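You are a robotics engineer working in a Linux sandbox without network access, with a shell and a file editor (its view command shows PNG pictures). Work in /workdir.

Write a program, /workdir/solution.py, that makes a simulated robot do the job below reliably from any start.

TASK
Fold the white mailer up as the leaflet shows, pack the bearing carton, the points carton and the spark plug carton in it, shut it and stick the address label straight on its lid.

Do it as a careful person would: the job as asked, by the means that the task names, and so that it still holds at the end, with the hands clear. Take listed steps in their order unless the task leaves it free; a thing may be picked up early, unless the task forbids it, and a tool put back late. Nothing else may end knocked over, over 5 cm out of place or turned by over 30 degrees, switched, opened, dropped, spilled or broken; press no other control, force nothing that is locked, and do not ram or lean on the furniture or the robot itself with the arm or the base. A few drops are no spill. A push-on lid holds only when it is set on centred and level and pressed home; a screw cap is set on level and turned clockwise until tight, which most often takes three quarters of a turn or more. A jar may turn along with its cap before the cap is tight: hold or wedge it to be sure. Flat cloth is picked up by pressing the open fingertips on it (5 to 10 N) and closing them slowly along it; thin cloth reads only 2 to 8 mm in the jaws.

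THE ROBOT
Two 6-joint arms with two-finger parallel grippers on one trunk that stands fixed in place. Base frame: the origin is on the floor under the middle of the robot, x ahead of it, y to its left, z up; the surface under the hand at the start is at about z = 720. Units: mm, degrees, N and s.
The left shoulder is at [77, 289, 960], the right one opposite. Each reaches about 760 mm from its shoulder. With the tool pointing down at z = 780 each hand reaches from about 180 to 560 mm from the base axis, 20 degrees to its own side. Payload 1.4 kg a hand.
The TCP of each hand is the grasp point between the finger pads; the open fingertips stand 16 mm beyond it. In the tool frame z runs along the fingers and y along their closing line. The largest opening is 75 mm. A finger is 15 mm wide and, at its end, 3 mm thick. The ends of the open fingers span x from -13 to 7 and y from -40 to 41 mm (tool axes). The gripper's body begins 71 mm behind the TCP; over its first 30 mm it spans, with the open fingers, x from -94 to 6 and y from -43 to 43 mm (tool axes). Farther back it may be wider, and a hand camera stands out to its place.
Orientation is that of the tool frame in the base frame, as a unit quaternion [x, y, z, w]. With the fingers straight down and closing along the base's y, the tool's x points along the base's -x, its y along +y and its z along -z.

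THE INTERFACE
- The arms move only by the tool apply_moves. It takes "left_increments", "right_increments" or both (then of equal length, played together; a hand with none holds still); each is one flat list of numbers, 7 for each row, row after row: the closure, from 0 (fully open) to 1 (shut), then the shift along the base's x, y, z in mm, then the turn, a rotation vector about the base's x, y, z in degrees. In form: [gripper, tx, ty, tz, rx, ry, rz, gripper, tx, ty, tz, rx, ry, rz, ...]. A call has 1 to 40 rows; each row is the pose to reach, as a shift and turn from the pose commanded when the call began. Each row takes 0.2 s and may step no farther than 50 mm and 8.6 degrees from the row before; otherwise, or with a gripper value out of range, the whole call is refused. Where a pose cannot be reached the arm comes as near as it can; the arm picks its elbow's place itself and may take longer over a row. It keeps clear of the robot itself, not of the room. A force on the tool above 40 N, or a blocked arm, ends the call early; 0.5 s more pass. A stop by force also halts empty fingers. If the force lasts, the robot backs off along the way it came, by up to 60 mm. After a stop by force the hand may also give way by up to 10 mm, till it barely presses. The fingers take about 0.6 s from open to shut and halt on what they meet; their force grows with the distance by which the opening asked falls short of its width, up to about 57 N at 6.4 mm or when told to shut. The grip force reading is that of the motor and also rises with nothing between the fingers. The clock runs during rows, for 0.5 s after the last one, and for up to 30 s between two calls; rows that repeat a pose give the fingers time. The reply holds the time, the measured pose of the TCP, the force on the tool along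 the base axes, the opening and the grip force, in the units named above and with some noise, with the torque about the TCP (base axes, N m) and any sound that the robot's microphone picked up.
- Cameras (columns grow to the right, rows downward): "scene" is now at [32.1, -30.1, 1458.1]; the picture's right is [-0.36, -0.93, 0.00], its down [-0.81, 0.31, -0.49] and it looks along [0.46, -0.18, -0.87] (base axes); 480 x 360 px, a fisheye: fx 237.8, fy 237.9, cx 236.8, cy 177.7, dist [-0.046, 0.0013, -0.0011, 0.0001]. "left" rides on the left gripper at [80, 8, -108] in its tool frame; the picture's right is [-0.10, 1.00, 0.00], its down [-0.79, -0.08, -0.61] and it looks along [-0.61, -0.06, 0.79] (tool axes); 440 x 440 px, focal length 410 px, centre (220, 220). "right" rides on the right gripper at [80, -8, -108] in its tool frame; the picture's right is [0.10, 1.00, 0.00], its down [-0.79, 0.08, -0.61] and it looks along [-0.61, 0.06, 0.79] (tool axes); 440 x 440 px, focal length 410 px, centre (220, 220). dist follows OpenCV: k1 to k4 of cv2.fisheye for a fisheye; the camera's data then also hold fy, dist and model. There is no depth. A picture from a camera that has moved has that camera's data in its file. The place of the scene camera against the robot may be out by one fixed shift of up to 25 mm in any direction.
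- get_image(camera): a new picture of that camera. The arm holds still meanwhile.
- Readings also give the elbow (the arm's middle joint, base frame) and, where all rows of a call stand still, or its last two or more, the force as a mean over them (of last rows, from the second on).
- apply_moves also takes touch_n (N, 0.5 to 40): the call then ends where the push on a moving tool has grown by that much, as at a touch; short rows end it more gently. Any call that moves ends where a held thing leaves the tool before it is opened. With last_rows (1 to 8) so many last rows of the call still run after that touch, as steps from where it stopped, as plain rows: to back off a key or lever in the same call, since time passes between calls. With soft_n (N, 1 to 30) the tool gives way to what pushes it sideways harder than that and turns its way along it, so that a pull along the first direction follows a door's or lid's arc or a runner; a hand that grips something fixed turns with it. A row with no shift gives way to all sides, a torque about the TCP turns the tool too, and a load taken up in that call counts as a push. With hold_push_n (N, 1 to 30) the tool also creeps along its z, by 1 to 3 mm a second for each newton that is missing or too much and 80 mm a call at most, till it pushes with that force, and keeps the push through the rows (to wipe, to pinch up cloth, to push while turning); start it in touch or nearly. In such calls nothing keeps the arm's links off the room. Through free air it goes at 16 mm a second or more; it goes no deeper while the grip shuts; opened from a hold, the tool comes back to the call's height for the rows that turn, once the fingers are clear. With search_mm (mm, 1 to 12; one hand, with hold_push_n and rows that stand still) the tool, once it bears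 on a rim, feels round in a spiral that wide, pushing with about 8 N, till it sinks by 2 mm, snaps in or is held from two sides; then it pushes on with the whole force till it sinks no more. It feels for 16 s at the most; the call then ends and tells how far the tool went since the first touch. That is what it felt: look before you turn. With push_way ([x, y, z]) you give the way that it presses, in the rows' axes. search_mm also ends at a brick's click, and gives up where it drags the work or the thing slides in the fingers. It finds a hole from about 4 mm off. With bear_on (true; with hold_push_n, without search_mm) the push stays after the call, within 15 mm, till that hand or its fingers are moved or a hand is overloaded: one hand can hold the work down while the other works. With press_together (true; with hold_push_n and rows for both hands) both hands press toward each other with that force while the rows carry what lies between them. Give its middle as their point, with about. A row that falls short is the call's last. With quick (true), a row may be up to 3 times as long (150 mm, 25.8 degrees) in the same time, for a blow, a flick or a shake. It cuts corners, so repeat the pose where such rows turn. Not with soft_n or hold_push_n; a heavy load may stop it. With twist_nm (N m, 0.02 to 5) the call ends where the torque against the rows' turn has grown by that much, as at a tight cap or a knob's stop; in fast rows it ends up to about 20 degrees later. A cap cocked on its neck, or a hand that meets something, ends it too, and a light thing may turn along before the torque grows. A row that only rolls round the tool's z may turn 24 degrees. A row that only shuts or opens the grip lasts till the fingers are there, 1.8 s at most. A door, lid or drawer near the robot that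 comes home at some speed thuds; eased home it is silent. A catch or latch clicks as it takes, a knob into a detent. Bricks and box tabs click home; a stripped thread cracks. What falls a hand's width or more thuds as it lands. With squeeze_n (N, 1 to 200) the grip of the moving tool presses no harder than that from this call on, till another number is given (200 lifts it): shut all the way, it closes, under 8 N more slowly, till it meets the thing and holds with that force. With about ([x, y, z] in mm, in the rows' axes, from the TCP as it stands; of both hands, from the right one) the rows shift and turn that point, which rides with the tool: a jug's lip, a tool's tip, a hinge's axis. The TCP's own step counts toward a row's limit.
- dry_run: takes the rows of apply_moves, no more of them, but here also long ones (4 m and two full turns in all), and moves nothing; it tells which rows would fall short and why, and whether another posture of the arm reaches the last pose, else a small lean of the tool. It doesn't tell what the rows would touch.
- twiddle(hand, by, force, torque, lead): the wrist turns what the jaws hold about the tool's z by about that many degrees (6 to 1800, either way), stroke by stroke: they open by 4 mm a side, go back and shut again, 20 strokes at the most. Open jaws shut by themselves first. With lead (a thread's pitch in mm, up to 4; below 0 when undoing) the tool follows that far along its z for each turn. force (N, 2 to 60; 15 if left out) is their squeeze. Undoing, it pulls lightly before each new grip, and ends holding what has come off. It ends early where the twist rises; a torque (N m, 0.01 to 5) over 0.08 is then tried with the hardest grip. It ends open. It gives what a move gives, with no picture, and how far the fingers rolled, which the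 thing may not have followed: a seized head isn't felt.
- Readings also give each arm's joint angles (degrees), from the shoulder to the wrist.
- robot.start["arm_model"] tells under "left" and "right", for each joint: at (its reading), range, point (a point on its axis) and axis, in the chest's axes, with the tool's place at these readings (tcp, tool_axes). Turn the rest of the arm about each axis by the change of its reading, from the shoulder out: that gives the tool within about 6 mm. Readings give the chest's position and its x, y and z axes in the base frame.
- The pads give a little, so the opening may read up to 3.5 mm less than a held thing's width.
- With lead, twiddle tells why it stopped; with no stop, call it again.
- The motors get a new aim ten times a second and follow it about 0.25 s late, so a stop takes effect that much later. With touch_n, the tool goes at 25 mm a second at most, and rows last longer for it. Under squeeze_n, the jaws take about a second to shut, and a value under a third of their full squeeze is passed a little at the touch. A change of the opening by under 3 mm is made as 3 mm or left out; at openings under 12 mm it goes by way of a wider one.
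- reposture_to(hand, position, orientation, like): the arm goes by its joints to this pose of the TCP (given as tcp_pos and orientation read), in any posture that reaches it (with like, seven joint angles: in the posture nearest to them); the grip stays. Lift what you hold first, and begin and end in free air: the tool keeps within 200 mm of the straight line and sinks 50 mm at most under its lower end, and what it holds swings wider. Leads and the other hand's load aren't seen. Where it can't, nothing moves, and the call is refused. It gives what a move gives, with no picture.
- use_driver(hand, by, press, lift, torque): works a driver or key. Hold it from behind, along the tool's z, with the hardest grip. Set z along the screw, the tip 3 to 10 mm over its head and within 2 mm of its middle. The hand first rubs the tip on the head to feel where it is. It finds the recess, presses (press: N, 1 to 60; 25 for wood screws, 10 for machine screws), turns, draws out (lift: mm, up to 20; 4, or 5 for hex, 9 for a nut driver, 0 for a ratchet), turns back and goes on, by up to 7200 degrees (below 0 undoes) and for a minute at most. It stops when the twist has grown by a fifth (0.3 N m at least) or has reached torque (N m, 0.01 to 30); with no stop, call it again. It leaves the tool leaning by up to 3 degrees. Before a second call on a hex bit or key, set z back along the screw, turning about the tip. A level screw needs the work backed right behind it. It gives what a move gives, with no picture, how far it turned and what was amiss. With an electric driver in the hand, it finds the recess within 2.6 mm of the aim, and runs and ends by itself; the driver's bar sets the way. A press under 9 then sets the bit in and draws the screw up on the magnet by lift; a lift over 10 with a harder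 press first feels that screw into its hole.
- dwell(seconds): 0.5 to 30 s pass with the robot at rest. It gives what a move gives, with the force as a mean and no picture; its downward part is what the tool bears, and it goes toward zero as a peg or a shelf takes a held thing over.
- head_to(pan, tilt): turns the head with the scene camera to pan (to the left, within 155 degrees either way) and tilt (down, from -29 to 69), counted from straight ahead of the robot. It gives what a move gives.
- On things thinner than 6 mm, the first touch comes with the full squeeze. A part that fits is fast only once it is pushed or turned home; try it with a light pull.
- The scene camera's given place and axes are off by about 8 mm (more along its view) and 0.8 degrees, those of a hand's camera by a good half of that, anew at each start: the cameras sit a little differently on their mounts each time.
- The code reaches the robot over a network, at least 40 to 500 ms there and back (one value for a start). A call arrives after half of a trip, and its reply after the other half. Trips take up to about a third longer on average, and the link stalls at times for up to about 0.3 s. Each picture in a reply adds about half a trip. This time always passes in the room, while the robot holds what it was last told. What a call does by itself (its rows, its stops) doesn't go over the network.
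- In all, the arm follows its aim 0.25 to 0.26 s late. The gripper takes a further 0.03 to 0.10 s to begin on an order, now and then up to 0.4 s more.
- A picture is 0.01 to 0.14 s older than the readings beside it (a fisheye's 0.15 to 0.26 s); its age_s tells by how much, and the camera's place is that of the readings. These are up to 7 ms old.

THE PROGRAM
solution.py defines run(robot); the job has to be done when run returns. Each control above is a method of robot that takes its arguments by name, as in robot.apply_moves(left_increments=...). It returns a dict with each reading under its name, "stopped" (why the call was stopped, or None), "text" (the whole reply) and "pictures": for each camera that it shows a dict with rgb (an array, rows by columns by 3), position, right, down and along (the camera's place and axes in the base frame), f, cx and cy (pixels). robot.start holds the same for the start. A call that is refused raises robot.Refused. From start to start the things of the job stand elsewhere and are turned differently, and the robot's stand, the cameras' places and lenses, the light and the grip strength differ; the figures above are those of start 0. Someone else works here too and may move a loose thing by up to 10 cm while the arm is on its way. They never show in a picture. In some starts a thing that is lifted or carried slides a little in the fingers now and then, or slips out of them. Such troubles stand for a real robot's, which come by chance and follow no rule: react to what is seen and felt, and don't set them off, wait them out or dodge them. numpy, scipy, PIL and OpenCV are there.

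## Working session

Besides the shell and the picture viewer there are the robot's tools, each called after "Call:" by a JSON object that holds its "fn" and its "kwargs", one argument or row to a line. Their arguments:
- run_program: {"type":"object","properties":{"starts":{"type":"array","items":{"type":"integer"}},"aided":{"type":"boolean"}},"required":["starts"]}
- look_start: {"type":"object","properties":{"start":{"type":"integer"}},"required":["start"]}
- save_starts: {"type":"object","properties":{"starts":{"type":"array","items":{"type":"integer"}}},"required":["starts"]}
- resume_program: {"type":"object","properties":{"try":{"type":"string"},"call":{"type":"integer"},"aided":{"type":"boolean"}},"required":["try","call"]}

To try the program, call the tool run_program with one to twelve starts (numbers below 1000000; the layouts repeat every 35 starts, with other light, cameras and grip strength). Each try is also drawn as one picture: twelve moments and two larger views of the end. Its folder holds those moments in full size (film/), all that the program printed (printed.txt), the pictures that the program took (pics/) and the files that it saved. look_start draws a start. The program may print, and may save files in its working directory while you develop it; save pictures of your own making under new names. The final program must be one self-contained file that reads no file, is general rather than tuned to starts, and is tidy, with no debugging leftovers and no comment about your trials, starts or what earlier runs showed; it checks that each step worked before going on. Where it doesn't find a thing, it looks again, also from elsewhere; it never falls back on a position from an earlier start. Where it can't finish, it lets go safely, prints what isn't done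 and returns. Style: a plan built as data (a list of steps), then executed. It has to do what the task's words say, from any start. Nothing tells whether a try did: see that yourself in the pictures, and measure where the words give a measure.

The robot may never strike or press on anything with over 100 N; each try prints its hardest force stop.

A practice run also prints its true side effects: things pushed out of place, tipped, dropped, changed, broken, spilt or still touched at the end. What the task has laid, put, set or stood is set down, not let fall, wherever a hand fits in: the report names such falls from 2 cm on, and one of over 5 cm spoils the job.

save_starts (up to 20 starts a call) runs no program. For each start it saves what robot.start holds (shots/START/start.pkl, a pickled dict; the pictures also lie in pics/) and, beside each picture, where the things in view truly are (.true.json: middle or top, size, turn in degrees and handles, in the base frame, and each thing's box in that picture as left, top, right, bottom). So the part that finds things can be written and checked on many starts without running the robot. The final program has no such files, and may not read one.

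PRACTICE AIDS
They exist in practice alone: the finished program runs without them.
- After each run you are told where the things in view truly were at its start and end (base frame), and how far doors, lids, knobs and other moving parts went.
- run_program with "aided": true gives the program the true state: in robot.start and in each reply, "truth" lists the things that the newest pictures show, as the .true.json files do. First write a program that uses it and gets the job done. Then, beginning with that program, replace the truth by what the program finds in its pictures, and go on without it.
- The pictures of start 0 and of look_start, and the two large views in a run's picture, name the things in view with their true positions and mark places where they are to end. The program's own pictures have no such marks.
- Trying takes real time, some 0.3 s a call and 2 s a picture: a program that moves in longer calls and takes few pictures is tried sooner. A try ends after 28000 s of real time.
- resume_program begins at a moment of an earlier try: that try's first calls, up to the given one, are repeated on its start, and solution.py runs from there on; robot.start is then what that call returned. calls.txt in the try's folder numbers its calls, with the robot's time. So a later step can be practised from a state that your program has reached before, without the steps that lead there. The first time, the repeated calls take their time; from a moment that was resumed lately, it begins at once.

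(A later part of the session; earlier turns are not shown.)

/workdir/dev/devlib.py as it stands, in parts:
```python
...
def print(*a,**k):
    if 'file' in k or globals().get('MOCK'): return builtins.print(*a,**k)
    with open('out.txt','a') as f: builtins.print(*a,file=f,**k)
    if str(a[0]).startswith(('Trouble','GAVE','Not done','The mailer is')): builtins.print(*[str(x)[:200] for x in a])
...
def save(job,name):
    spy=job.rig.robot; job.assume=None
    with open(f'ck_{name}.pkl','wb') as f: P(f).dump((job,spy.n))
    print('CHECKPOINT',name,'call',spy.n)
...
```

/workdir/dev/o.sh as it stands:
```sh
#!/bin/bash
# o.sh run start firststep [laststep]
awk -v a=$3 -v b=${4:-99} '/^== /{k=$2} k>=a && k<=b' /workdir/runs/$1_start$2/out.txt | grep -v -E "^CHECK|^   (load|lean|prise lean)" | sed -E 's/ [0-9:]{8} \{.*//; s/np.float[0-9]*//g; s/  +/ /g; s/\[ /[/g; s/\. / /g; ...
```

```bash
cd /workdir; cat runs/090_start21/out.txt | cut -c1-220 | tail -50; grep -n "def fold_side" -A95 src/f_fold.py
```

```text
RESUMED (0.0, '089_start21', 's11')
== 12 roll the right wall over 10:45:54 {} cpu 1
[790] at [395.  99.] -87.3 share 0.96 err [6.1 0.7 0.7]
[793] at [395.  99.] -87.2 share 0.97 err [6.  0.6 0.8]
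[805] at [395.  99.] -87.3 share 0.97 err [6.3 0.6 0.7]
[830] up r [104.   -0.4  78.7] F[0.9 0.1 1.9] w26 g0 bW=90 fW=89 RinW=30 RoutW=87 RWtop=6  [389,98,721] -88
[836] 6.8 [-85.4  77.6] r [93.9 -2.6 67.4] F[ 9.2 -4.7  9.3] w26 g3 bW=90 fW=89 RinW=46 RoutW=91 RWtop=16  [389,98,721] -88
[839] 7.9 [-85.3  75.4] r [94.  -1.9 65.4] F[10.3 -4.4 11.6] w26 g4 bW=90 fW=89 RinW=51 RoutW=91 RWtop=17  [389,98,721] -88
[842] 9.3 [-85.1  74.2] r [93.3 -1.6 63.5] F[ 9.1 -4.7 11. ] w26 g4 bW=90 fW=89 RinW=58 RoutW=91 RWtop=18  [389,98,721] -88
[845] 8.3 [-85.5  64.9] r [94.7  0.6 54.3] F[ 3.2 -1.5  6.9] w26 g3 bW=90 fW=89 RinW=95 RoutW=91 RWtop=20  [389,98,721] -88
[848] 8.1 [-85.4  58.2] r [94.3  1.2 48.4] F[ 5.6 -4.2 10.4] w26 g5 bW=90 fW=89 RinW=111 RoutW=91 RWtop=19  [389,98,721] -88
[851] 9.9 [-84.3  58.6] r [93.5  1.4 47.7] F[10.2 -7.  16.4] w27 g9 bW=90 fW=89 RinW=113 RoutW=91 RWtop=18  [389,98,721] -88
[854] 11.6 [-84.5  58.5] r [93.4  1.9 49.1] F[ 7.3 -4.9 13.6] w27 g9 bW=90 fW=89 RinW=113 RoutW=91 RWtop=18  [389,98,721] -88
[857] 13.5 [-84.   59.2] r [93.   1.4 49. ] F[ 6.2 -5.  15. ] w27 g9 bW=90 fW=89 RinW=113 RoutW=91 RWtop=18  [389,98,721] -88
[860] 15.5 [-83.7  60. ] r [92.6  1.4 49.5] F[ 5.9 -5.3 14.2] w27 g9 bW=90 fW=89 RinW=114 RoutW=91 RWtop=18  [389,98,721] -88
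[863] 17.3 [-83.2  60.5] r [92.3  1.1 50.4] F[ 4.5 -4.6 15.7] w27 g9 bW=90 fW=89 RinW=114 RoutW=91 RWtop=18  [389,98,721] -88
[866] 18.9 [-83.2  60.1] r [92.1  0.6 50.2] F[ 3.8 -5.  16.8] w27 g10 bW=90 fW=89 RinW=114 RoutW=91 RWtop=18  [389,98,721] -88
[869] 19.0 [-85.3  55.7] r [95.   4.5 45.4] F[ 3.4 -5.2 17.5] w28 g9 bW=90 fW=89 RinW=125 RoutW=87 RWtop=12  [390,98,721] -88
[872] creased r [95.6  4.8 44.3] F[ 3.8 -5.7 18.2] w28 g9 bW=90 fW=89 RinW=125 RoutW=87 RWtop=13  [390,98,721] -88
[876] 3.0 [-62.6  41.1] r [85.   0.7 32.8] F[ 2.7 -1.2  1.9] w46 g1 bW=90 fW=89 RinW=117 RoutW=85 RWtop=13  [390,98,721] -88
[879] 3.0 [-65.8  34. ] r [84.7  0.9 29.7] F[ 2.3 -1.9  2.3] w39 g1 bW=90 fW=89 RinW=124 RoutW=90 RWtop=14  [390,98,721] -88
[882] 3.0 [-76.6  26.4] r [89.7  1.2 24.7] F[ 1.8 -1.4  2.1] w28 g1 bW=90 fW=89 RinW=137 RoutW=90 RWtop=16  [390,98,721] -88
[884] rolled r [90.   0.8 24.6] F[ 1.9 -1.6  2.6] w28 g1 bW=90 fW=89 RinW=137 RoutW=90 RWtop=16  [390,98,721] -88
[892] down8 r [101.5   3.4  26.1] F[ 0.6 -2.6 14. ] w9 g16 bW=90 fW=90 RinW=120 RoutW=90 RWtop=60  [390,98,721] -88
[895] down14 r [101.4   4.   25.5] F[ 1.1 -4.  16.8] w9 g16 bW=90 fW=90 RinW=119 RoutW=90 RWtop=60  [390,98,721] -88
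[898] down20 r [101.8   6.1  17.8] F[ 0.5 -4.2 18.2] w9 g17 bW=90 fW=90 RinW=119 RoutW=90 RWtop=61  [390,98,721] -88
[901] down24 r [101.8   8.2  11.4] F[-0.2 -4.  18.4] w9 g16 bW=90 fW=90 RinW=119 RoutW=90 RWtop=61  [390,98,721] -88
[904] down28 r [102.2  10.6   6. ] F[-1.1 -3.5 18.9] w9 g17 bW=90 fW=90 RinW=118 RoutW=90 RWtop=61  [390,98,721] -88
[912] at [397.  98.] -86.9 share 0.97 err [7.  0.3 1.1] Rin=88/83 Rout=54/52 Rtop=23/34
Trouble as I tried to roll the right wall over: the right outer stands at 54 degrees.
   lean ('left', np.float64(1.447714793621801))
   load ('right', np.float64(11.8), np.float64(5.0))
GAVE UP roll the right wall over
[916] failed l [-378.7  -50.9  189.1] F[ 0.7 -1.1 -0.2] w0 r [364.3 -86.8 191.8] F[-0.2  1.5  0.3] w30 | fW=90 LinW=100 Llidwing=0 LWtop=79 lid=1 RinW=83 Rlidwing=1 RoutW=52 tuck=0 | [390, 98, 721] yaw -88 tilt 0
279:def fold_side(job, arm):
280-    """Raises the side wall at the arm's side, rolls it over the ears and clicks its tabs home."""
281-    def jaws(x, z, tilt, lean, width):
282-        """The inner finger's tip is at x and z; with a tilt, the outer finger's is lower."""
283-        T = tool((x, 0, z), (sin(tilt) * cos(lean), sin(lean), -cos(tilt) * cos(lean)), -BACK)
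284-        return T @ shift(0, np.sign(T[:3, 1] @ OUT) * width / 2, 0)
285-
286-    def pushing(outer, top, inner, reach, force, drag=0.0):
287-        panel = folded("left inner", {"left outer": outer, "left top": top, "left inner": inner})
288-        x, _, z = apply(panel, (-171 - reach, 0, -2))
289-        tilt, lean, width = between(outer, ((0, 45, 0, 0), (20, 42, 2, 0), (50, 40, 14, 10), (90, 48, 28, 27)))
290-        return Way(jaws(x, z, tilt, lean, width), width, rotate(panel, (-drag, 0, force)))
291-
292-    def astride(z, force):
293-        x, tilt = between(z, ((20, -90, 0), (26, -79, 5), (32, -70, 10), (40, -63, 16), (50, -59, 22), (70, -58, 25)))
294-        width = (x + 105) / cos(tilt)
295-        return Way(jaws(x, z, tilt, 28, width), width, (np.interp(z, (25, 55), (0, 3.5)), 0.25 * force, -force))
296-
297-    def finger():
298-        return apply(inv(job.frame) @ arm.tip, [(0, -arm.opening / 2, 0), (0, arm.opening / 2, 0)])[:, ::2].dot(
299-            np.diag([arm.side, 1])).max(0)
300-
301-    def hook(z, force):
302-        """The outer finger on the wall keeps the inner one so near that the narrow top folds, not the inner wall."""
303-        return Way(jaws(-87, z, 48, 28, 27), 27, (np.interp(z, (55, 75), (4, 6.5)), 0.25 * force, -force))
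304-
305-    def sink(way, force, depth, most):
306-        """Presses the inner finger down to depth, a little at a time, with what force that takes."""
307-        z = finger()[1]
308-        for _ in range(16):
309-            job.move(arm, way(z - 6, force), speed=40)
310-            job.rig.wait()
311-            sunk, z = z - finger()[1], finger()[1]
312-            force = np.clip(force + (6 - sunk) / 3.5, 3, most)
313-            #@ brief(job,'%.1f %s'%(force,finger()),arm,'',*K)
314-            if z < depth or globals().get('MOCK') and _>8:
315-                return
316-
317-    #@ K=[k.replace('L',arm.name[0].upper()) for k in ('LoutW','LWtop','LinW','bW','fW')]; sd=arm.name; TOUCH.update([sd+' inner',sd+' outer',sd+' top'])
318-    #@ A=lambda f,t,i:{k.replace('left',sd):v for k,v in {**STANDING,'left outer':f,'left top':t,'left inner':i,'left front ear':90,'left back ear':90}.items()}; job.assume=A(0,0,19)
319-    entry = lambda x, height=0: Way(jaws(x, 4 + height, 45, 0, 0), 0)
320-    first = job.angles.get(job.other(arm).name + " outer", 0) < 45
321-    release = hold_floor(job, job.other(arm), -40 if first else -14)
322-    job.swing(arm, entry(-245, 80))
323-    #@ job.look(arm)
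324-    job.move(arm, entry(-245, 4))
325-    job.rig.settle(arm)
326-    job.move(arm, entry(-213), speed=40)
327-    #@ job.assume=lambda s:A(90*s,5,25)
328-    job.follow(arm, *[pushing(a, 5, 25, np.interp(a, (40, 90), (32, 20)), 2.2) for a in (0, 5, *range(10, 91, 10))], most=4)
329-    #@ brief(job,'up',arm,'',*K); job.assume=A(90,15,32)
330-    job.move(arm, pushing(90, 5, 25, 14, 3))
331-    job.move(job.other(arm), Way(push=(6, 1, -18)))
332-    job.move(arm, pushing(90, 12, 38, 15, 6, 1.5), speed=30)
333-    #@ job.assume=None
334-    sink(hook, 6, 57, 19)
335-    job.rig.wait(8)
336-    #@ brief(job,'creased',arm,arm.name,*K)
337-    job.move(arm, hook(62, 6), astride(57, 4), speed=30)
338-    sink(astride, 4, 28, 14)
339-    #@ brief(job,'rolled',arm,arm.name,*K)
340-    job.move(job.other(arm), Way(push=(1, 1, -17)))
341-    job.rig.wait(6)
342-    job.move(arm, Way(jaws(-92, 27, 0, 26, 16), 22, (0, 0, 0)), speed=30)
343-    job.rig.heard = ""
344-    job.rig.grip(arm, 0)
345-    job.rig.grip(arm, 7)
346-    for force in (8, 14, 20, 24, 28):
347-        job.move(arm, Way(jaws(-92, 24, 0, 26, 16), push=(0, 0.25 * force, -force)), speed=40)
348-        job.rig.wait()
349-        #@ brief(job,'down%d'%force,arm,'',*K)
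350-        if "click" in job.rig.heard:
351-            break
352-    job.move(arm, SLACK)
353-    job.rig.grip(arm, 30)
354-    job.draw_back(arm, 90)
355-    job.angles.update({arm.name + " outer": 90, arm.name + " top": 80, arm.name + " inner": 100})
356-    #@ job.assume=None
357-    release()
358-    job.stand_off(*job.arms)
359-
360-
```

```bash
cd /workdir; W=170 dev/o.sh 089 21 10 10; W=170 dev/o.sh 089 21 12 12; cat src/b_box.py
```

```text
== 10 roll the left wall over
[595] at [416 35] -88.7 share 0.97 err [7.2 1.6 0.3]
[598] at [416 35] -88.9 share 0.98 err [6.8 2.3 0.1] f=96/86
[610] at [416 35] -88.9 share 0.98 err [7 2.2 0.1] f=96/86
[635] up l [-119.9 -0.6 76.2] F[-0.5 1.1 0.3] w52 g0 bW=87 fW=86 LinW=28 LoutW=90 LWtop=5 [409,33,721] -89
[640] 7.0 [-87.6 80.9] l [-110.1 -0.2 69.8] F[-4.3 -0.5 2.8] w52 g0 bW=86 fW=85 LinW=42 LoutW=91 LWtop=16 [409,33,721] -89
[643] 8.5 [-86.5 81 ] l [-109.7 0.1 69.5] F[-4 -0.2 3.2] w52 g0 bW=86 fW=85 LinW=42 LoutW=91 LWtop=18 [409,33,721] -89
[646] 10.0 [-82.5 81.3] l [-105.4 -2.2 68.9] F[-3.5 -0.2 3.2] w52 g0 bW=86 fW=85 LinW=42 LoutW=91 LWtop=21 [409,33,721] -89
[649] 11.5 [-76.1 80.9] l [-98.4 -6.5 68.6] F[-2.7 -0.2 3.1] w52 g0 bW=86 fW=85 LinW=43 LoutW=91 LWtop=25 [409,33,721] -89
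[652] 3.6 [-56.6 64.9] l [-80.1 -10.7 53.5] F[-3.1 -2.6 3.9] w52 g1 bW=86 fW=85 LinW=54 LoutW=91 LWtop=43 [409,33,721] -89
[655] 3.0 [-58.4 55.1] l [-81.1 -7 45.1] F[-4 -3.2 4.6] w50 g2 bW=85 fW=85 LinW=59 LoutW=91 LWtop=51 [409,33,721] -89
[658] 3.0 [-60.5 45.2] l [-82.6 -4.8 36.7] F[-3.1 -1.9 3.3] w47 g1 bW=85 fW=85 LinW=64 LoutW=91 LWtop=60 [409,33,721] -89
[661] 3.0 [-64.2 36.6] l [-84.5 -2.1 31.3] F[-2 -2.3 3 ] w42 g1 bW=85 fW=85 LinW=67 LoutW=91 LWtop=67 [409,33,721] -89
[664] 3.0 [-73.7 28.3] l [-89.5 -1.5 25.9] F[-1.1 -1.4 2.4] w32 g1 bW=85 fW=85 LinW=75 LoutW=88 LWtop=76 [409,33,721] -89
[667] 3.3 [-85.4 23.7] l [-94 -1.4 23.3] F[-1.6 -2.6 5.4] w18 g12 bW=85 fW=85 LinW=85 LoutW=89 LWtop=82 [410,33,721] -89
[669] rolled l [-94.2 -1.8 22.7] F[-1.7 -2.6 6 ] w18 g11 bW=85 fW=85 LinW=86 LoutW=89 LWtop=82 [410,33,721] -89
[677] down8 l [-101.2 -0.1 26.6] F[-1.3 -4.6 14 ] w9 g18 bW=85 fW=85 LinW=111 LoutW=90 LWtop=69 [410,33,721] -89
[680] down14 l [-101.4 0.2 26.2] F[-0.7 -5 18.8] w9 g18 bW=85 fW=85 LinW=107 LoutW=90 LWtop=73 [410,33,721] -89
 [682] heard: click, click
 [682] TEXT heard: click, click
[683] down20 l [-100.7 2.7 22.7] F[0.1 -4.8 20.6] w9 g19 bW=87 fW=87 LinW=100 LoutW=90 LWtop=80 [410,33,721] -89
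[691] at [416 35] -88.3 share 0.98 err [6.4 0.7 0.7] Lin=96 Lout=88/90 Ltop=80/79
== 12 roll the right wall over
[790] at [395 99] -87.3 share 0.95 err [6.1 0.6 0.7]
[793] at [395 99] -87.2 share 0.97 err [6 0.6 0.8] RbE=92/99
[804] at [395 99] -87.3 share 0.97 err [6.3 0.6 0.7] RbE=93/99
[828] up r [120 -1.6 74.8] F[0.3 0.6 0.6] w52 g0 bW=90 fW=89 RinW=28 RoutW=90 RWtop=5 [389,98,721] -88
[833] 7.0 [-85.9 80.8] r [109 -2.1 69.4] F[4.7 -0.9 2.7] w51 g0 bW=90 fW=89 RinW=42 RoutW=91 RWtop=15 [389,98,721] -88
[836] 8.5 [-83.4 80.5] r [106.4 -2.8 69 ] F[4 -0.6 2.6] w51 g0 bW=90 fW=89 RinW=43 RoutW=91 RWtop=17 [389,98,721] -88
[839] 10.0 [-78.2 82 ] r [100.5 -4.8 70 ] F[3.3 -0.1 2.8] w52 g0 bW=90 fW=89 RinW=43 RoutW=91 RWtop=20 [389,98,721] -88
[842] 3.9 [-57.1 66.3] r [80.7 -4.5 54.7] F[3.7 -2.1 3.8] w52 g0 bW=90 fW=89 RinW=65 RoutW=91 RWtop=30 [389,98,721] -88
[845] 3.2 [-56.4 57.1] r [81.4 -1.3 45.7] F[3.1 -2 2.6] w50 g1 bW=90 fW=89 RinW=80 RoutW=91 RWtop=29 [389,98,721] -88
[848] 3.0 [-58.2 49.6] r [80.7 -1.2 40.1] F[3.6 -1.9 4 ] w50 g1 bW=90 fW=89 RinW=87 RoutW=91 RWtop=29 [389,98,721] -88
[851] 3.0 [-61.7 42.3] r [83 0.4 35.6] F[3.3 -1.9 3.6] w45 g1 bW=90 fW=89 RinW=98 RoutW=91 RWtop=29 [389,98,721] -88
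[854] 3.0 [-65.8 35.3] r [84.7 1 30.9] F[2.4 -1.8 2.8] w39 g1 bW=90 fW=89 RinW=110 RoutW=91 RWtop=28 [389,98,721] -88
[857] 3.0 [-74.9 27 ] r [89.6 1.4 25.3] F[1.4 -0.9 2.5] w30 g1 bW=90 fW=89 RinW=124 RoutW=89 RWtop=28 [389,98,721] -88
[859] rolled r [89.6 1.4 25.3] F[1.4 -1.2 2.4] w30 g2 bW=90 fW=89 RinW=124 RoutW=89 RWtop=28 [389,97,721] -88
[867] down8 r [101 2.7 25.8] F[0.5 -1.9 11.1] w9 g16 bW=90 fW=89 RinW=120 RoutW=90 RWtop=60 [389,97,721] -88
[870] down14 r [101.6 3.2 24.9] F[0.6 -4.3 16.7] w9 g15 bW=90 fW=89 RinW=119 RoutW=90 RWtop=60 [389,97,721] -88
[873] down20 r [101.9 6 17.3] F[-0.1 -4.4 18 ] w9 g16 bW=90 fW=89 RinW=119 RoutW=90 RWtop=61 [389,97,721] -88
[876] down24 r [102.1 7.8 11.9] F[-0.7 -3.7 18.6] w9 g16 bW=90 fW=89 RinW=118 RoutW=90 RWtop=61 [389,97,721] -88
[879] down28 r [102 9.6 5.3] F[-1 -3.7 18.6] w9 g17 bW=90 fW=89 RinW=118 RoutW=90 RWtop=62 [389,97,721] -88
[887] at [396 98] -87.3 share 0.97 err [6.1 1.1 0.7] Rin=88/78 Rout=54/52 Rtop=23/35
Trouble as I tried to roll the right wall over: the right outer stands at 54 degrees.
GAVE UP roll the right wall over
[891] failed l [-377.7 -51.8 189.2] F[1 -1.3 -0.3] w0 r [365.3 -84.4 190.5] F[-0 1.5 0.1] w30 | fW=89 LinW=100 Llidwing=0 LWtop=79 lid=1 RinW=78 Rlidwing=2 RoutW=52 tuck=
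# ---------------------------------------------------------------- the mailer

def mirrored(half):
    return list(half) + [(-x, y) for x, y in half[::-1] if x]


def flipped(outline, sx=1, sy=1):
    return [(sx * x, sy * y) for x, y in outline[::sx * sy]]


def list_panels():
    """Each panel of the flat blank: its parent, a point of its crease, the way it runs from there, its outline."""
    panels = {
        "floor": (None, None, None, mirrored([(103.3, -61.5), (103.3, 61.5)])),
        "front": ("floor", (0, -61.5), (0, -1), mirrored(
            [(0, -111.5), (4, -112.3), (7.2, -114.5), (9.3, -118), (10, -122.3), (99.8, -122.3), (99.8, -61.5)])),
        "back": ("floor", (0, 61.5), (0, 1), mirrored([(99.8, 61.5), (99.8, 122.4)])),
        "lid": ("back", (0, 122.4), (0, 1), mirrored([(92, 122.4), (92, 242.4)])),
        "tuck": ("lid", (0, 242.4), (0, 1), mirrored(
            [(87.8, 242.4), (87.8, 277), (86.3, 283.5), (82, 290), (76, 294.8), (68, 297.3)]))}
    ear = [(99.8, 64.3), (153.7, 64.3), (157.6, 68), (157.6, 104.2), (133, 118.4), (99.8, 120.7)]
    for side, s in (("left", -1), ("right", 1)):
        for name, parent, x, outline in (
                ("front ear", "front", 99.8, flipped(ear, 1, -1)), ("back ear", "back", 99.8, ear),
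                ("outer", "floor", 103.3, [(103.3, -63.3), (164.3, -63.3), (164.3, 63.3), (103.3, 63.3)]),
                ("top", side + " outer", 164.3, [(164.3, -59), (171.1, -59), (171.1, 59), (164.3, 59)]),
                ("inner", side + " top", 171.1, [(171.1, -59), (230.3, -56), (230.3, 56), (171.1, 59)]),
                ("wing", "lid", 92, [(92, 123.5), (97, 123.5), (101, 126.7), (109, 130.6), (115.3, 135.3), (121.7, 141.5),
                                     (133.6, 157), (144.2, 176), (144.2, 217.7), (92, 235.8)])):
            panels[side + " " + name] = parent, (s * x, 0), (s, 0), flipped(outline, s)
    return panels


PANELS = list_panels()


def flat_crease(name):
    """A frame on a panel's crease in the flat blank: x runs out along the panel, z to the mailer's inside."""
    _, point, way, _ = PANELS[name]
    return shift(*point, CARD / 2) @ rz(np.degrees(np.arctan2(way[1], way[0])))


def folded(name, angles):
    """The pose that takes a panel's points from the flat blank to their place with the creases at these angles."""
    if PANELS[name][0] is None:
        return np.eye(4)
    return crease(name, angles) @ ry(-angles.get(name, 0.0)) @ inv(flat_crease(name))


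def crease(name, angles):
    """Where that frame of a panel's crease is with the other creases at these angles."""
    return folded(PANELS[name][0], angles) @ flat_crease(name)
```

```bash
cd /workdir; grep -l "RWtop\|LWtop" runs/*/out.txt runs/*/printed.txt 2>/dev/null | tail -30; ls runs/090_start21 runs/090_start21/pics | head -60
```

```text
runs/042_start18/printed.txt
runs/044_start18/printed.txt
runs/045_start18/printed.txt
runs/046_start18/printed.txt
runs/047_start18/printed.txt
runs/048_start18/printed.txt
runs/049_start18/printed.txt
runs/050_start18/printed.txt
runs/051_start18/printed.txt
runs/052_start18/printed.txt
runs/053_start18/printed.txt
runs/054_start18/printed.txt
runs/055_start18/printed.txt
runs/056_start18/printed.txt
runs/057_start18/printed.txt
runs/058_start18/printed.txt
runs/060_start18/printed.txt
runs/063_start18/printed.txt
runs/064_start18/printed.txt
runs/065_start18/printed.txt
runs/066_start18/printed.txt
runs/067_start18/printed.txt
runs/068_start18/printed.txt
runs/069_start18/printed.txt
runs/070_start18/printed.txt
runs/073_start20/printed.txt
runs/074_start20/printed.txt
runs/075_start0/printed.txt
runs/075_start14/printed.txt
runs/075_start18/printed.txt
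runs/090_start21:
calls.txt
film
film.png
log.txt
moves.txt
out.txt
pics
printed.txt
s_872_creased_right.png
s_884_rolled_right.png
s_914_failed_scene.png
s_915_failed_left.png
s_916_failed_right.png
solution.py
v_0790_scene.pkl
v_0793_scene.pkl
v_0805_scene.pkl
v_0808_right.pkl
v_0912_scene.pkl

runs/090_start21/pics:
848_scene.json
848_scene.png
852_scene.json
852_scene.png
855_scene.json
855_scene.png
867_scene.json
867_scene.png
870_right.json
870_right.png
935_right.json
935_right.png
947_right.json
947_right.png
975_scene.json
975_scene.png
977_scene.json
977_scene.png
978_left.json
978_left.png
979_right.json
979_right.png
```

```bash
cd /workdir; ls runs/090_start21/film; python3 -c "
from PIL import Image
import glob
fs=sorted(glob.glob('runs/090_start21/film/*'))
for f in fs: print(f, Image.open(f).size)
"; grep -n "def body" -B1 -A22 src/b_arm.py
```

```text
00_872s.png
01_968s.png
02_1020s.png
03_1137s.png
04_1198s.png
05_1328s.png
06_1398s.png
07_1442s.png
08_1450s.png
09_1547s.png
10_1621s.png
11_1624s.png
runs/090_start21/film/00_872s.png (640, 400)
runs/090_start21/film/01_968s.png (640, 400)
runs/090_start21/film/02_1020s.png (640, 400)
runs/090_start21/film/03_1137s.png (640, 400)
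runs/090_start21/film/04_1198s.png (640, 400)
runs/090_start21/film/05_1328s.png (640, 400)
runs/090_start21/film/06_1398s.png (640, 400)
runs/090_start21/film/07_1442s.png (640, 400)
runs/090_start21/film/08_1450s.png (640, 400)
runs/090_start21/film/09_1547s.png (640, 400)
runs/090_start21/film/10_1621s.png (640, 400)
runs/090_start21/film/11_1624s.png (640, 400)
150-
151:    def body(self, q, width):
152-        """Balls that cover the arm and its hand: their middles and radii."""
153-        T, points, axes = chain(self.side, q + self.bent(q, self.errors))
154-        hand = np.array([(x, y * s + width / 2 * s * (z > -60), z, r) for x, y, z, r in HAND for s in (-1, 1)])
155-        fore = points[3] - points[2]
156-        crook = points[2] + 0.057 * fore + 0.231 * np.cross(fore, axes[2])
157-        links = [np.linspace((*a, r), (*b, r), count) for a, b, r, count in (
158-            (points[1], points[2], 42, 8), (crook, points[3], 38, 9), (points[3], points[4], 38, 3),
159-            (points[4], points[4] + 66 * self.side * axes[4], 38, 3))]
160-        balls = np.vstack([np.c_[apply(T, hand[:, :3]), hand[:, 3]], *links])
161-        return apply(self.foot(self.errors), balls[:, :3]), balls[:, 3]
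162-
163-    def give(self, q, push):
164-        """How far the joints' aim has to lie beyond q for the fingertips to push with this force and torque."""
165-        T, points, axes = chain(self.side, q)
166-        torque = (axes * (np.cross((T @ TIP)[:3, 3] - points, push[:3]) + push[3:])).sum(1) / 1000
167-        return np.degrees(torque / STIFFNESS) + YIELD * self.errors[SAG] * torque
168-
169-    def stride(self, begin, end):
170-        return gap(chain(self.side, begin)[0], chain(self.side, end)[0])
171-
172-    def increments(self, rows):
173-        """Rows of (joint aims, opening) as apply_moves takes them."""
```

View /workdir/runs/090_start21/film.png

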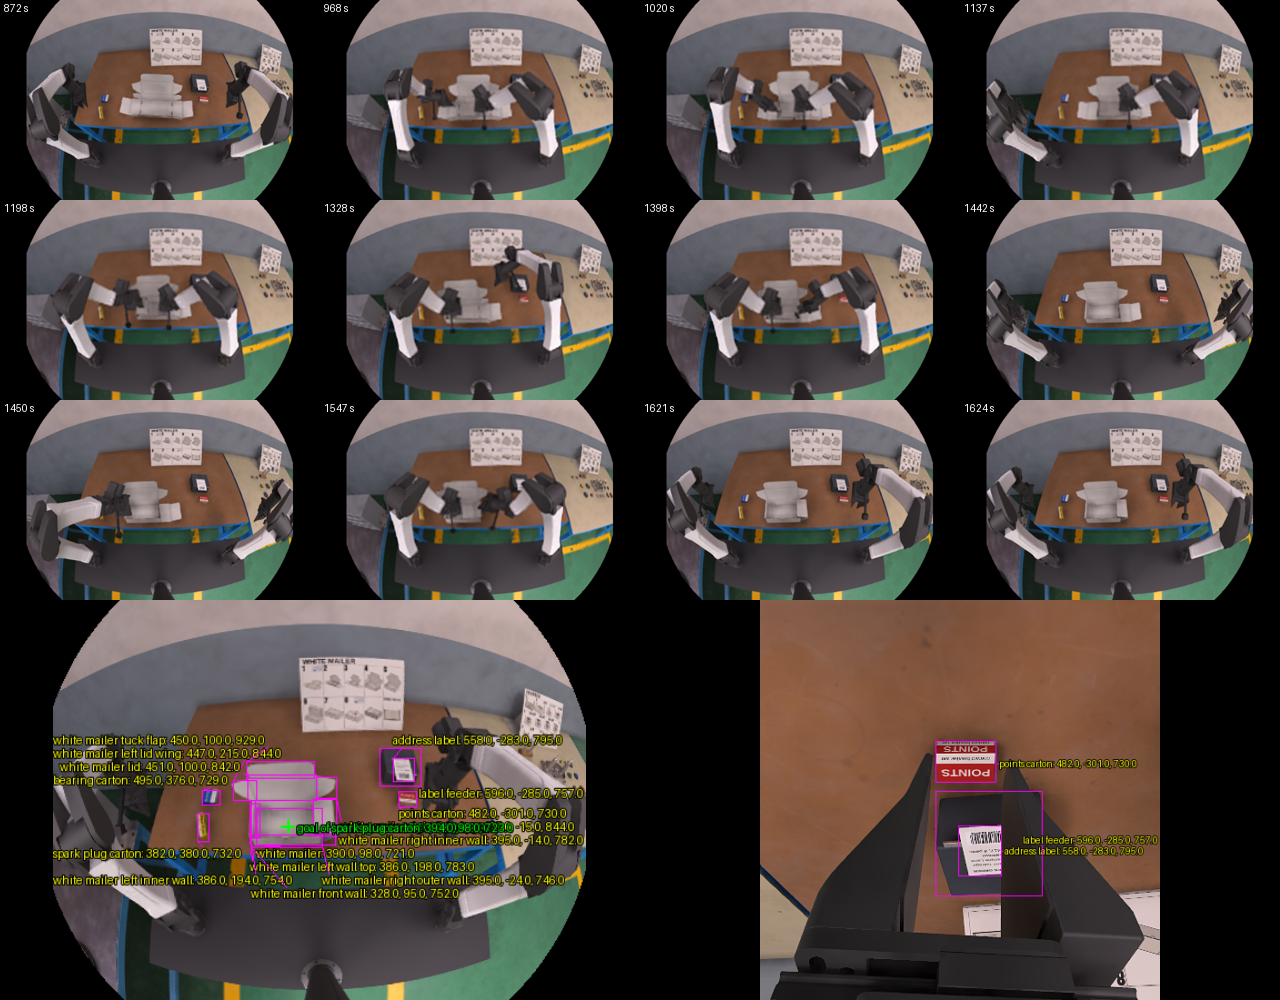

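```bash
cd /workdir; grep -n "^HAND" -A4 src/b_arm.py; ls v | head -50; python3 -c "
from PIL import Image
a=Image.open('runs/090_start21/s_884_rolled_right.png'); b=Image.open('runs/090_start21/s_872_creased_right.png'); c=Image.open('runs/090_start21/s_914_failed_scene.png'); print(a.size,c.size)
W=Image.new('RGB',(880+660,660)); W.paste(b,(0,0)); W.paste(a,(440,0)); 
W.paste(c.crop((290,60,480,250)).resize((660,660),Image.LANCZOS),(880,0)); W.save('v/a.png')"
```

```text
11:HAND = ((1, 2, 11, 6), (-2, 3, 0, 10), (-8, 6, -15, 16), (-14, 13, -38, 21), (-48, 13, -46, 20),     # x, y, z, radius
12-        (-14, 28, -71, 27), (-44, 28, -71, 27), (-75, 28, -71, 27), (-44, 0, -105, 33), (-44, 0, -135, 33), (-44, 0, -170, 36),
13-        (10, 0, -123, 11), (32, 0, -123, 11), (54, 0, -123, 11), (88, 8, -118, 21))
14-
15-# What an arm's readings are off by, and how far that may be: joint zeros, sag under the arm's own
a.png
b.png
p1.png
p2.png
(440, 440) (480, 360)
```

View /workdir/v/a.png

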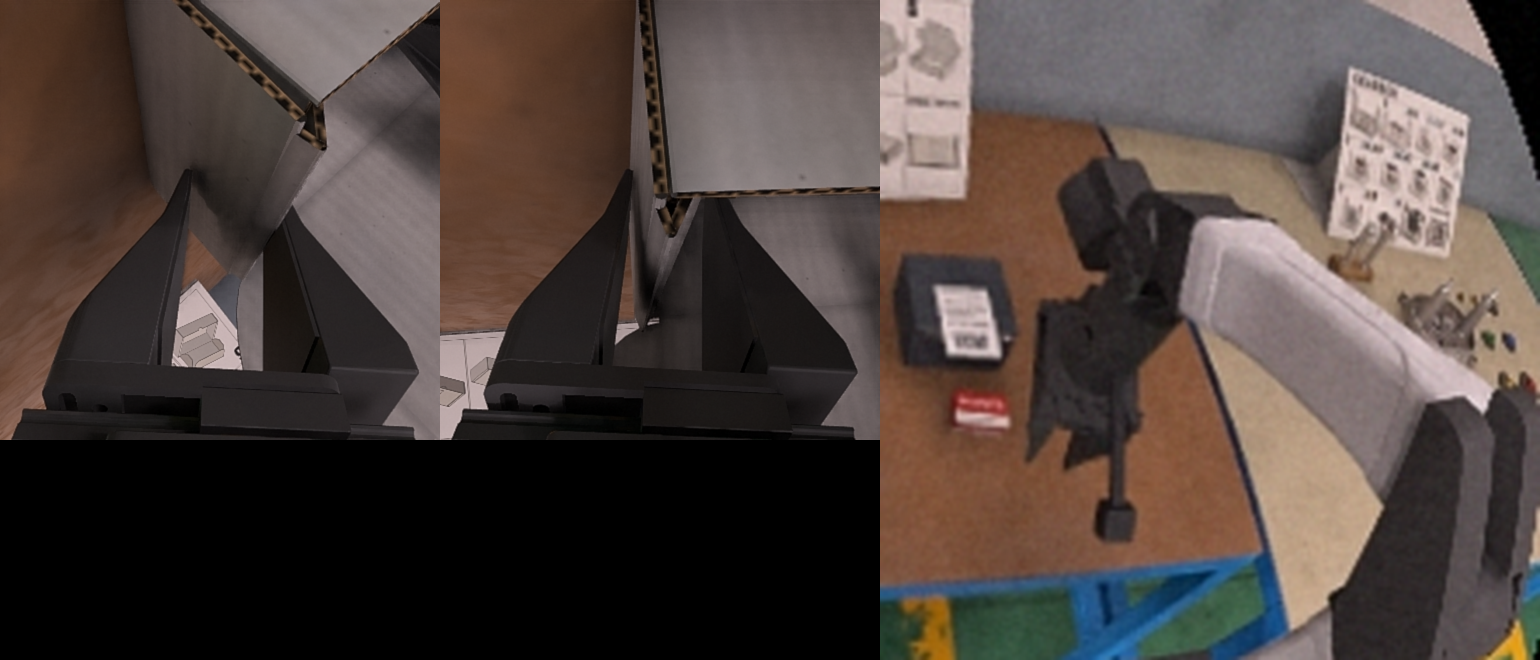

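```bash
cd /workdir; grep -n "def placed" -A62 src/e_job.py; grep -n "class Way" -A16 src/b_arm.py;  grep -n "def grip" -A14 src/b_arm.py; grep -n "def hold_floor" -A26 src/f_fold.py
```

```text
199:    def placed(self, paths):
200-        return {arm: [as_way(way).placed(self.frame, arm.side) for way in ways] for arm, ways in paths.items()}
201-
202-    def handiest(self, arm, choices, ways_for):
203-        """The first of some choices whose ways a hand reaches with room to spare, or else the one with the most room."""
204-        return max(choices, key=lambda choice: min(8, arm.room(*(way.tip for way in self.placed({arm: ways_for(choice)})[arm]))))
205-
206-    def move(self, arm, *ways, **options):
207-        self.rig.move(self.placed({arm: ways}), **options)
208-
209-    def follow(self, arm, *ways, **options):
210-        self.rig.follow(self.placed({arm: ways}), **options)
211-
212-    def swing(self, arm, way, carrying=None):
213-        self.swing_to(arm, self.placed({arm: [way]})[arm][0], carrying)
214-
215-    def draw_back(self, arm, distance, **options):
216-        self.rig.move({arm: [SLACK, arm.wanted @ shift(z=-distance)]}, **options)
217-
218-    def stand_off(self, *arms):
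219-        """Takes hands to where they wait beside the mailer without hiding it."""
220-        for arm in arms:
221-            self.swing_to(arm, shift(330, np.clip(self.frame[1, 3], -40, 120) + 370 * arm.side, TABLE + 190)
222-                          @ heading(15 * arm.side, 80, 180))
223-
224-    def let_go(self):
225-        """Brings both hands clear, whatever they were doing."""
226-        for arm in self.arms:
227-            arm.goal, arm.push, arm.extra = arm.q.copy(), np.zeros(6), np.zeros(3)
228-            self.rig.move({arm: [SLACK]})
229-        for arm in sorted(self.arms, key=lambda arm: -arm.wanted[2, 3]):
230-            for act in (lambda: self.rig.grip(arm, min(arm.opening + 16, OPEN)), lambda: self.draw_back(arm, 70, speed=50),
231-                        lambda: self.park(arm)):
232-                try:
233-                    act()
234-                except Failed:
235-                    arm.goal = arm.q.copy()
236-
237-    # Calibration
238-
239-    def survey_poses(self, arm, count):
240-        """Varied poses, well over the table, from which a hand's camera sees the blank."""
241-        random, poses, obstacles = np.random.default_rng(len(self.survey.sightings)), [], self.obstacles()
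242-        while len(poses) < count:
243-            T = rz(random.uniform(-80, 20) * arm.side) @ ry(180 - random.uniform(-20, 45)) @ rx(random.uniform(-25, 25))
244-            T = T @ rz(random.uniform(-100, 100))
245-            camera = T @ inv(TIP) @ arm.lens
246-            target = apply(self.frame, [random.uniform(-130, 130), random.uniform(-60, 170), 0])
247-            T[:3, 3] = target - rotate(camera, [0, -0.2, 1]) * random.uniform(230, 340) - camera[:3, 3]
248-            q, room = arm.exact(T)
249-            if room > 12 and camera[2, 2] < -0.55 and T[2, 3] > TABLE + 115 and T[0, 3] > 230:
250-                if self.clearance(arm, q, OPEN, obstacles) > 45:
251-                    poses.append(q)
252-        route = [arm.goal]
253-        while poses:
254-            route.append(poses.pop(int(np.argmin([np.abs(q - route[-1]).max() for q in poses]))))
255-        return route[1:]
256-
257-    def sight_blank(self):
258-        """Finds the flat blank with the scene camera."""
259-        self.park()
260-        view = self.look()
261-        frame, share = find_blank(view)
193:class Way:
194-    """A stretch of one hand's motion: where it ends, and its opening and push there.
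195-
196-    Along the direction loose, Rig.follow lets the push alone rule.
197-    """
198-
199-    def __init__(self, tip=None, width=None, push=None, joints=None, loose=(0, 0, 0)):
200-        self.tip, self.width, self.joints, self.loose = tip, width, joints, np.array(loose, float)
201-        self.push = None if push is None else np.r_[push, np.zeros(6 - len(push))]
202-
203-    def placed(self, frame, side):
204-        """This Way, given in frame, in the base frame; for side -1 its mirror image."""
205-        T = frame @ np.diag([side, 1, 1, 1])
206-        tip = None if self.tip is None else T @ self.tip @ np.diag([1, side, 1, 1])
207-        push = None if self.push is None else np.r_[rotate(T, self.push[:3]), side * rotate(T, self.push[3:])]
208-        return Way(tip, self.width, push, self.joints, rotate(T, self.loose))
209-
280:    def grip(self, arm, width, squeeze=200):
281-        self.send({arm: [(arm.aim, width)]}, squeeze_n=squeeze)
282-
283-    def move(self, paths, speed=120.0, **options):
284-        """Moves one or both hands through lists of Ways, stretch by stretch in step."""
285-        paths = {arm: list(map(as_way, ways)) for arm, ways in paths.items()}
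286-        aims = {arm: [] for arm in paths}
287-        state = {arm: (arm.goal, arm.width, arm.push, arm.lead) for arm in paths}
288-        for k in range(max(map(len, paths.values()))):
289-            ways = {arm: ways[k] if k < len(ways) else Way() for arm, ways in paths.items()}
290-            count = max(self.rows_for(arm, state[arm], way, speed) for arm, way in ways.items())
291-            for arm, way in ways.items():
292-                q0, width0, push0, lead = state[arm]
293-                width = width0 if way.width is None else way.width
294-                push = push0 if way.push is None else way.push
75:def hold_floor(job, arm, x):
76-    """Holds a mailer whose front and back walls stand down by its floor, with shut fingers."""
77-    pose = lambda height=0: shift(x, 0, 3 + height) @ heading(60, 57, 150)
78-    job.swing(arm, Way(pose(10) @ shift(z=-130), 0))
79-    job.confirm()
80-    job.move(arm, pose(10) @ shift(z=-130), pose(10))
81-    job.rig.settle(arm)
82-    job.move(arm, pose(), Way(push=(1, 1, -17)), speed=40)
83-    job.confirm()
84-    return lambda: job.move(arm, SLACK, pose(10), pose(10) @ shift(z=-130))
85-
86-
87-def fold_front(job, arm, top=150):
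88-    """Raises the front wall with a finger under its edge, and creases it by bending it well past upright."""
89-    hinge = crease("front", {})
90-
91-    def fork(a, out=0, height=0, width=None):
92-        tilt, reach, usual = between(a, ((15, 30, 50, 24), (70, 14, 50, 24), (80, 14, 48, 28), (110, 14, 41, 40)))
93-        along = unit((-sin(tilt), np.interp(a, (15, 35, 80, 105, 125), (0, -0.3, -0.2, 0.35, 0.7)), -cos(tilt)))
94-        point = apply(ry(-a), (61, -45, -1.4)) + 11 * along if a < 90 - tilt else apply(ry(-a), (reach, -45, -1.4))
95-        return Way(hinge @ by_finger(tool(point + [out, 0, height], along, (0, -1, 0)), (1, 0, 0), width or usual), width or usual)
96-
97-    def pushing(a):
98-        return Way(fork(a).tip, fork(a).width, rotate(hinge @ ry(-a), np.interp(a, (20, 140), (3.5, 6.5)) * UP))
99-
100-    release = hold_down(job, job.other(arm), (-58, 55), OPEN, (sin(42), 0))
101-    first = np.clip(job.angles["front"], 11, 100)
```

```bash
cd /workdir; sed -n '/^class Rig/,$p' src/b_arm.py
```

```text
class Rig:
    """The robot's two arms, moved so that the true fingertips follow given paths."""

    def __init__(self, robot):
        self.robot = robot
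        self.left, self.right = Arm("left", robot.start), Arm("right", robot.start)
        self.arms = (self.left, self.right)
        self.heard, self.calls = "", 0

    def call(self, control, **arguments):
        self.calls += 1
        reply = getattr(self.robot, control)(**arguments)
        for arm in self.arms:
            arm.read(reply)
        self.heard += str(reply.get("heard") or "")
        return reply

    def wait(self, seconds=0.5):
        self.call("dwell", seconds=seconds)

    def send(self, aims, **options):
        """Plays rows of (joint aims, opening) for one or both arms."""
        arms, rows = list(aims), list(zip(*aims.values()))
        while rows:
            played = [(0, [(arm.aim, arm.width) for arm in arms])]          # each with the count of rows done by then
            for number, row in enumerate(rows):
                last = played[-1][1]
                size = max(max(np.divide(arm.stride(a[0], b[0]), (45, 7.5))) for arm, a, b in zip(arms, last, row))
                played += [(number + (s == 1), [(a[0] + s * (b[0] - a[0]), b[1]) for a, b in zip(last, row)])
                           for s in np.linspace(0, 1, int(size) + 2)[1:]]
            played = played[:41]
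            reply = self.call("apply_moves", **options, **{
                arm.name + "_increments": arm.increments([row[k] for _, row in played[1:]]) for k, arm in enumerate(arms)})
            short = {arm: reply[key] for arm in arms for key in reply if key.startswith(arm.name + " hand out of reach")}
            ended = re.search(r"row (\d+)", reply["stopped"] or "".join(short.values()))
            played = played[:1 + int(ended.group(1))] if ended else played
            for arm, end in zip(arms, played[-1][1]):
                arm.aim, arm.width = end
            if reply["stopped"]:
                #@ print('   stop dev',*[(a.name[0],a.aim-a.q,np.round(gap(a.tip_at(a.aim),a.tip_at(a.q))),a.q.round()) for a in arms])
                self.resume(arms)
                if "left the tool" not in reply["stopped"]:
                    raise Failed("a move was cut short: " + reply["stopped"])
            elif short and max([arm.fall_short(played[-2][1][arms.index(arm)][0], text) for arm, text in short.items()]) > 22:
                raise Failed("a pose is out of reach: " + "; ".join(short.values()))
            rows = rows[min(played[-1][0], len(rows) - 1) if reply["stopped"] else max(played[-1][0], bool(short)):]

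    def anchor(self, arm):
        """Gives a free hand its pose outright, so that its aim is sure again."""
        T = chain(arm.side, arm.goal)[0]
        self.call("reposture_to", hand=arm.name, position=T[:3, 3].tolist(), like=np.insert(arm.goal, 2, 0).tolist(),
                  orientation=Rotation.from_matrix(T[:3, :3]).as_quat().tolist())
        arm.aim, arm.lead, arm.adrift = arm.goal, np.zeros(6), False

    def resume(self, moving):
        """A stop makes both arms slack; the one that stood still takes up its push again."""
        held = {arm: [(arm.aim, arm.width)] for arm in self.arms if arm not in moving}
        for arm in self.arms:
            arm.aim, arm.adrift = arm.q.copy(), False
        if held:
            self.send(held)

    def grip(self, arm, width, squeeze=200):
        self.send({arm: [(arm.aim, width)]}, squeeze_n=squeeze)

    def move(self, paths, speed=120.0, **options):
        """Moves one or both hands through lists of Ways, stretch by stretch in step."""
        paths = {arm: list(map(as_way, ways)) for arm, ways in paths.items()}
        aims = {arm: [] for arm in paths}
        state = {arm: (arm.goal, arm.width, arm.push, arm.lead) for arm in paths}
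        for k in range(max(map(len, paths.values()))):
            ways = {arm: ways[k] if k < len(ways) else Way() for arm, ways in paths.items()}
            count = max(self.rows_for(arm, state[arm], way, speed) for arm, way in ways.items())
            for arm, way in ways.items():
                q0, width0, push0, lead = state[arm]
                width = width0 if way.width is None else way.width
                push = push0 if way.push is None else way.push
                q, begin = q0, arm.tip_at(q0)
                for s in np.arange(1, count + 1) / count:
                    last, pushing = q, push0 + s * (push - push0)
                    if way.joints is not None:
                        q = q0 + s * (way.joints - q0)
                    else:
                        q = arm.solve(begin if way.tip is None else blend(begin, way.tip, s), pushing)
                    lead, give = np.clip(lead + 12 * (q - last), -FRICTION, FRICTION), arm.give(q, pushing)
                    #@ LOADS.append((arm.name,round(np.abs(give[3:]).max(),1),round(np.abs(give[:3]).max(),1)))
                    aims[arm].append((q + lead + give, width0 + s * (width - width0)))
                state[arm] = q, width, push, lead
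        for arm in paths:
            arm.goal, _, arm.push, arm.lead = state[arm]
            arm.extra = arm.extra * arm.push.any()
        self.send(aims, **options)

    def follow(self, paths, most=6.0, speed=80.0, **options):
        """As move, but with up to so many newtons more, where the work holds the fingertips off their path."""
        for k in range(max(map(len, paths.values()))):
            step = {}
            for arm, ways in paths.items():
                way = as_way(ways[min(k, len(ways) - 1)])
                firm = np.eye(3) - np.outer(way.loose, way.loose)
                extra = firm @ (arm.extra + 0.8 * np.linalg.solve(
                    firm @ arm.softness() @ firm + np.eye(3), (arm.wanted - arm.tip)[:3, 3]))
                arm.extra = extra * min(1.0, most / max(np.linalg.norm(extra), 1e-6))
                step[arm] = [Way(way.tip, way.width, np.r_[arm.extra, 0, 0, 0] + (0 if way.push is None else way.push))]
            self.move(step, speed, **options)

    @staticmethod
    def rows_for(arm, state, way, speed):
        q0, width, push, _ = state
        begin = arm.tip_at(q0)
        end = way.tip if way.tip is not None else begin if way.joints is None else arm.tip_at(way.joints)
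        distance, angle = gap(begin, end)
        swing = np.abs(arm.exact(end)[0] - q0).max()
        rows = max(distance / (0.2 * speed), max(angle, swing) / min(0.05 * speed, 5.0))
        if way.joints is not None:
            rows = max(rows, np.abs(way.joints - q0)[:3].sum() / (0.025 * speed))
        if way.width is not None:
            rows = max(rows, abs(way.width - width) / (0.4 * speed))
        if way.push is not None:
            rows = max(rows, np.linalg.norm((way.push - push) / [2, 2, 2, 150, 150, 150]))
        return max(1, int(np.ceil(rows)))

    def settle(self, *arms, within=0.8, tries=4):
        """Trims the aim of free hands till the readings are the wanted ones."""
        for _ in range(tries):
            self.wait()
            aims = {}
            for arm in arms:
                distance, angle = gap(arm.tip, arm.wanted)
                if distance > within or angle > within:
                    miss = arm.goal - arm.q
                    onward = np.sign(miss) == np.sign(arm.lead)
                    trimmed = np.where(onward, arm.lead + miss, np.sign(miss) * 0.85 * FRICTION)
                    arm.lead = np.where(np.abs(miss) > 0.12, np.clip(trimmed, -3, 3), arm.lead)
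                    aims[arm] = [(arm.goal + arm.lead + arm.give(arm.goal, arm.push), arm.width)]
            if not aims:
                return
            self.send(aims)
```

```bash
cd /workdir; sed -n '/^def fold_side/,/job.stand_off/p' runs/089_start21/solution.py | grep -v "brief\|job.assume"; sed -n 1,60p dev/pose.py
```

```text
def fold_side(job, arm):
    """Raises the side wall at the arm's side, rolls it over the ears and clicks its tabs home."""
    def jaws(x, z, tilt, lean, width):
        """The inner finger's tip is at x and z; with a tilt, the outer finger's is lower."""
        T = tool((x, 0, z), (sin(tilt) * cos(lean), sin(lean), -cos(tilt) * cos(lean)), -BACK)
        return T @ shift(0, np.sign(T[:3, 1] @ OUT) * width / 2, 0)

    def pushing(outer, top, inner, reach, force, drag=0.0):
        panel = folded("left inner", {"left outer": outer, "left top": top, "left inner": inner})
        x, _, z = apply(panel, (-171 - reach, 0, -2))
        tilt, lean, width = between(outer, ((0, 45, 0, 0), (20, 42, 2, 0), (50, 35, 14, 20), (90, 25, 28, 52)))
        return Way(jaws(x, z, tilt, lean, width), width, rotate(panel, (-drag, 0, force)))

    def astride(z, force):
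        x, tilt = between(z, ((20, -90, 0), (26, -79, 5), (32, -70, 10), (40, -63, 16), (50, -59, 22), (70, -58, 25)))
        width = (x + 105) / cos(tilt)
        return Way(jaws(x, z, tilt, 28, width), width, (np.interp(z, (25, 55), (0, 3.5)), 0.25 * force, -force))

    def finger():
        return apply(inv(job.frame) @ arm.tip, [(0, -arm.opening / 2, 0), (0, arm.opening / 2, 0)])[:, ::2].dot(
            np.diag([arm.side, 1])).max(0)

    K=[k.replace('L',arm.name[0].upper()) for k in ('LoutW','LWtop','LinW','bW','fW')]; sd=arm.name; TOUCH.update([sd+' inner',sd+' outer',sd+' top'])
    entry = lambda x, height=0: Way(jaws(x, 4 + height, 45, 0, 0), 0)
    first = job.angles.get(job.other(arm).name + " outer", 0) < 45
    release = hold_floor(job, job.other(arm), -40 if first else -14)
    job.swing(arm, entry(-245, 80))
    job.look(arm)
    job.move(arm, entry(-245, 4))
    job.rig.settle(arm)
    job.move(arm, entry(-213), speed=40)
    job.follow(arm, *[pushing(a, 5, 25, np.interp(a, (40, 90), (32, 20)), 2.2) for a in (0, 5, *range(10, 91, 10))], most=4)
    job.move(arm, pushing(90, 5, 25, 14, 3))
    job.move(job.other(arm), Way(push=(6, 1, -18)))
    for force in np.arange(7, 18, 1.5):
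        job.move(arm, pushing(90, 15, 32, 14, force, 1.5), speed=30)
        job.rig.wait()
        if finger()[0] > -80 or globals().get("MOCK"):
            break
    else:
        raise Failed("the side wall's top crease doesn't give")
    force, z = 5.0, 78.0
    for _ in range(25):
        job.move(arm, astride(z - 7, force), speed=40)
        job.rig.wait()
        sunk, z = z - finger()[1], finger()[1]
        force = np.clip(force + (6 - sunk) / 5, 3, 14)
        if z < 28 or globals().get('MOCK') and _>6:
            break
    job.move(job.other(arm), Way(push=(1, 1, -17)))
    job.rig.wait(6)
    job.move(arm, Way(jaws(-92, 27, 0, 26, 16), 22, (0, 0, 0)), speed=30)
    job.rig.heard = ""
    job.rig.grip(arm, 0)
    job.rig.grip(arm, 7)
    for force in (8, 14, 20, 24, 28):
        job.move(arm, Way(jaws(-92, 24, 0, 26, 16), push=(0, 0.25 * force, -force)), speed=40)
        job.rig.wait()
        if "click" in job.rig.heard:
            break
    job.move(arm, SLACK)
    job.rig.grip(arm, 30)
    job.draw_back(arm, 90)
    job.angles.update({arm.name + " outer": 90, arm.name + " top": 80, arm.name + " inner": 100})
    release()
    job.stand_off(*job.arms)
"""search hand headings: best(job-like frames, point, angles, touch)"""
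import sys,os,pickle,numpy as np
os.makedirs('/tmp/mock',exist_ok=True); os.chdir('/tmp/mock')
G={'__name__':'sol'}; exec(compile(open('/workdir/solution.py').read(),'solution.py','exec'),G); globals().update({k:v for k,v in G.items() if not k.startswith('__') and k!='print'}); G['MOCK']=True
st=pickle.load(open('/workdir/shots/18/start.pkl','rb')); ARM={1:Arm('left',st),-1:Arm('right',st)}
def gaps(side,local,width,ang,B,skip=(),free=18):
    """least gap of the hand (beyond `free` mm from the tip) to panels and table, and what"""
    if not G['_PP']: G['_PP'].update({n:G['_panelpts'](n) for n in PANELS})
    p,names=hand_cloud(1,width); p=apply(inv(TIP),p); keep=p[:,2]<-free; d=-p[keep,2]; p=apply(local,p[keep]); tree=cKDTree(p); out=[(p[:,2].min(),'table')]
    for n in PANELS:
        if n not in skip:
            e,i=tree.query(apply(folded(n,ang),G['_PP'][n]),distance_upper_bound=40); j=e.argmin()
            if e[j]<40: out.append((e[j]-1.4,'%s@%.0f'%(n,d[i[j]])))
    return min(out)
def rooms(side,locals_,frames): return min(ARM[side].room(Way(L).placed(B,side).tip) for L in locals_ for B in frames)
def best(side,point,ang,frames,az,dip,roll,width=0,skip=(),n=4,back=(0,),cap=10,free=18):
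    R=[]
    for h in product(az,dip,roll):
        Ls=[shift(*point)@heading(*h)@shift(z=-b) for b in back]; r=rooms(side,Ls,frames)
        if r>0:
            g=min(gaps(side,L,width,ang,frames[0],skip,free) for L in Ls); R.append((min(r*.7,g[0],cap)+.02*(r+g[0]),h,round(r),round(g[0]),g[1]))
    R.sort(reverse=True); return [x[1:] for x in R[:n]]
LS=[on_table(415,-20,-92),on_table(400,20,-90),on_table(415,130,-80)]
```

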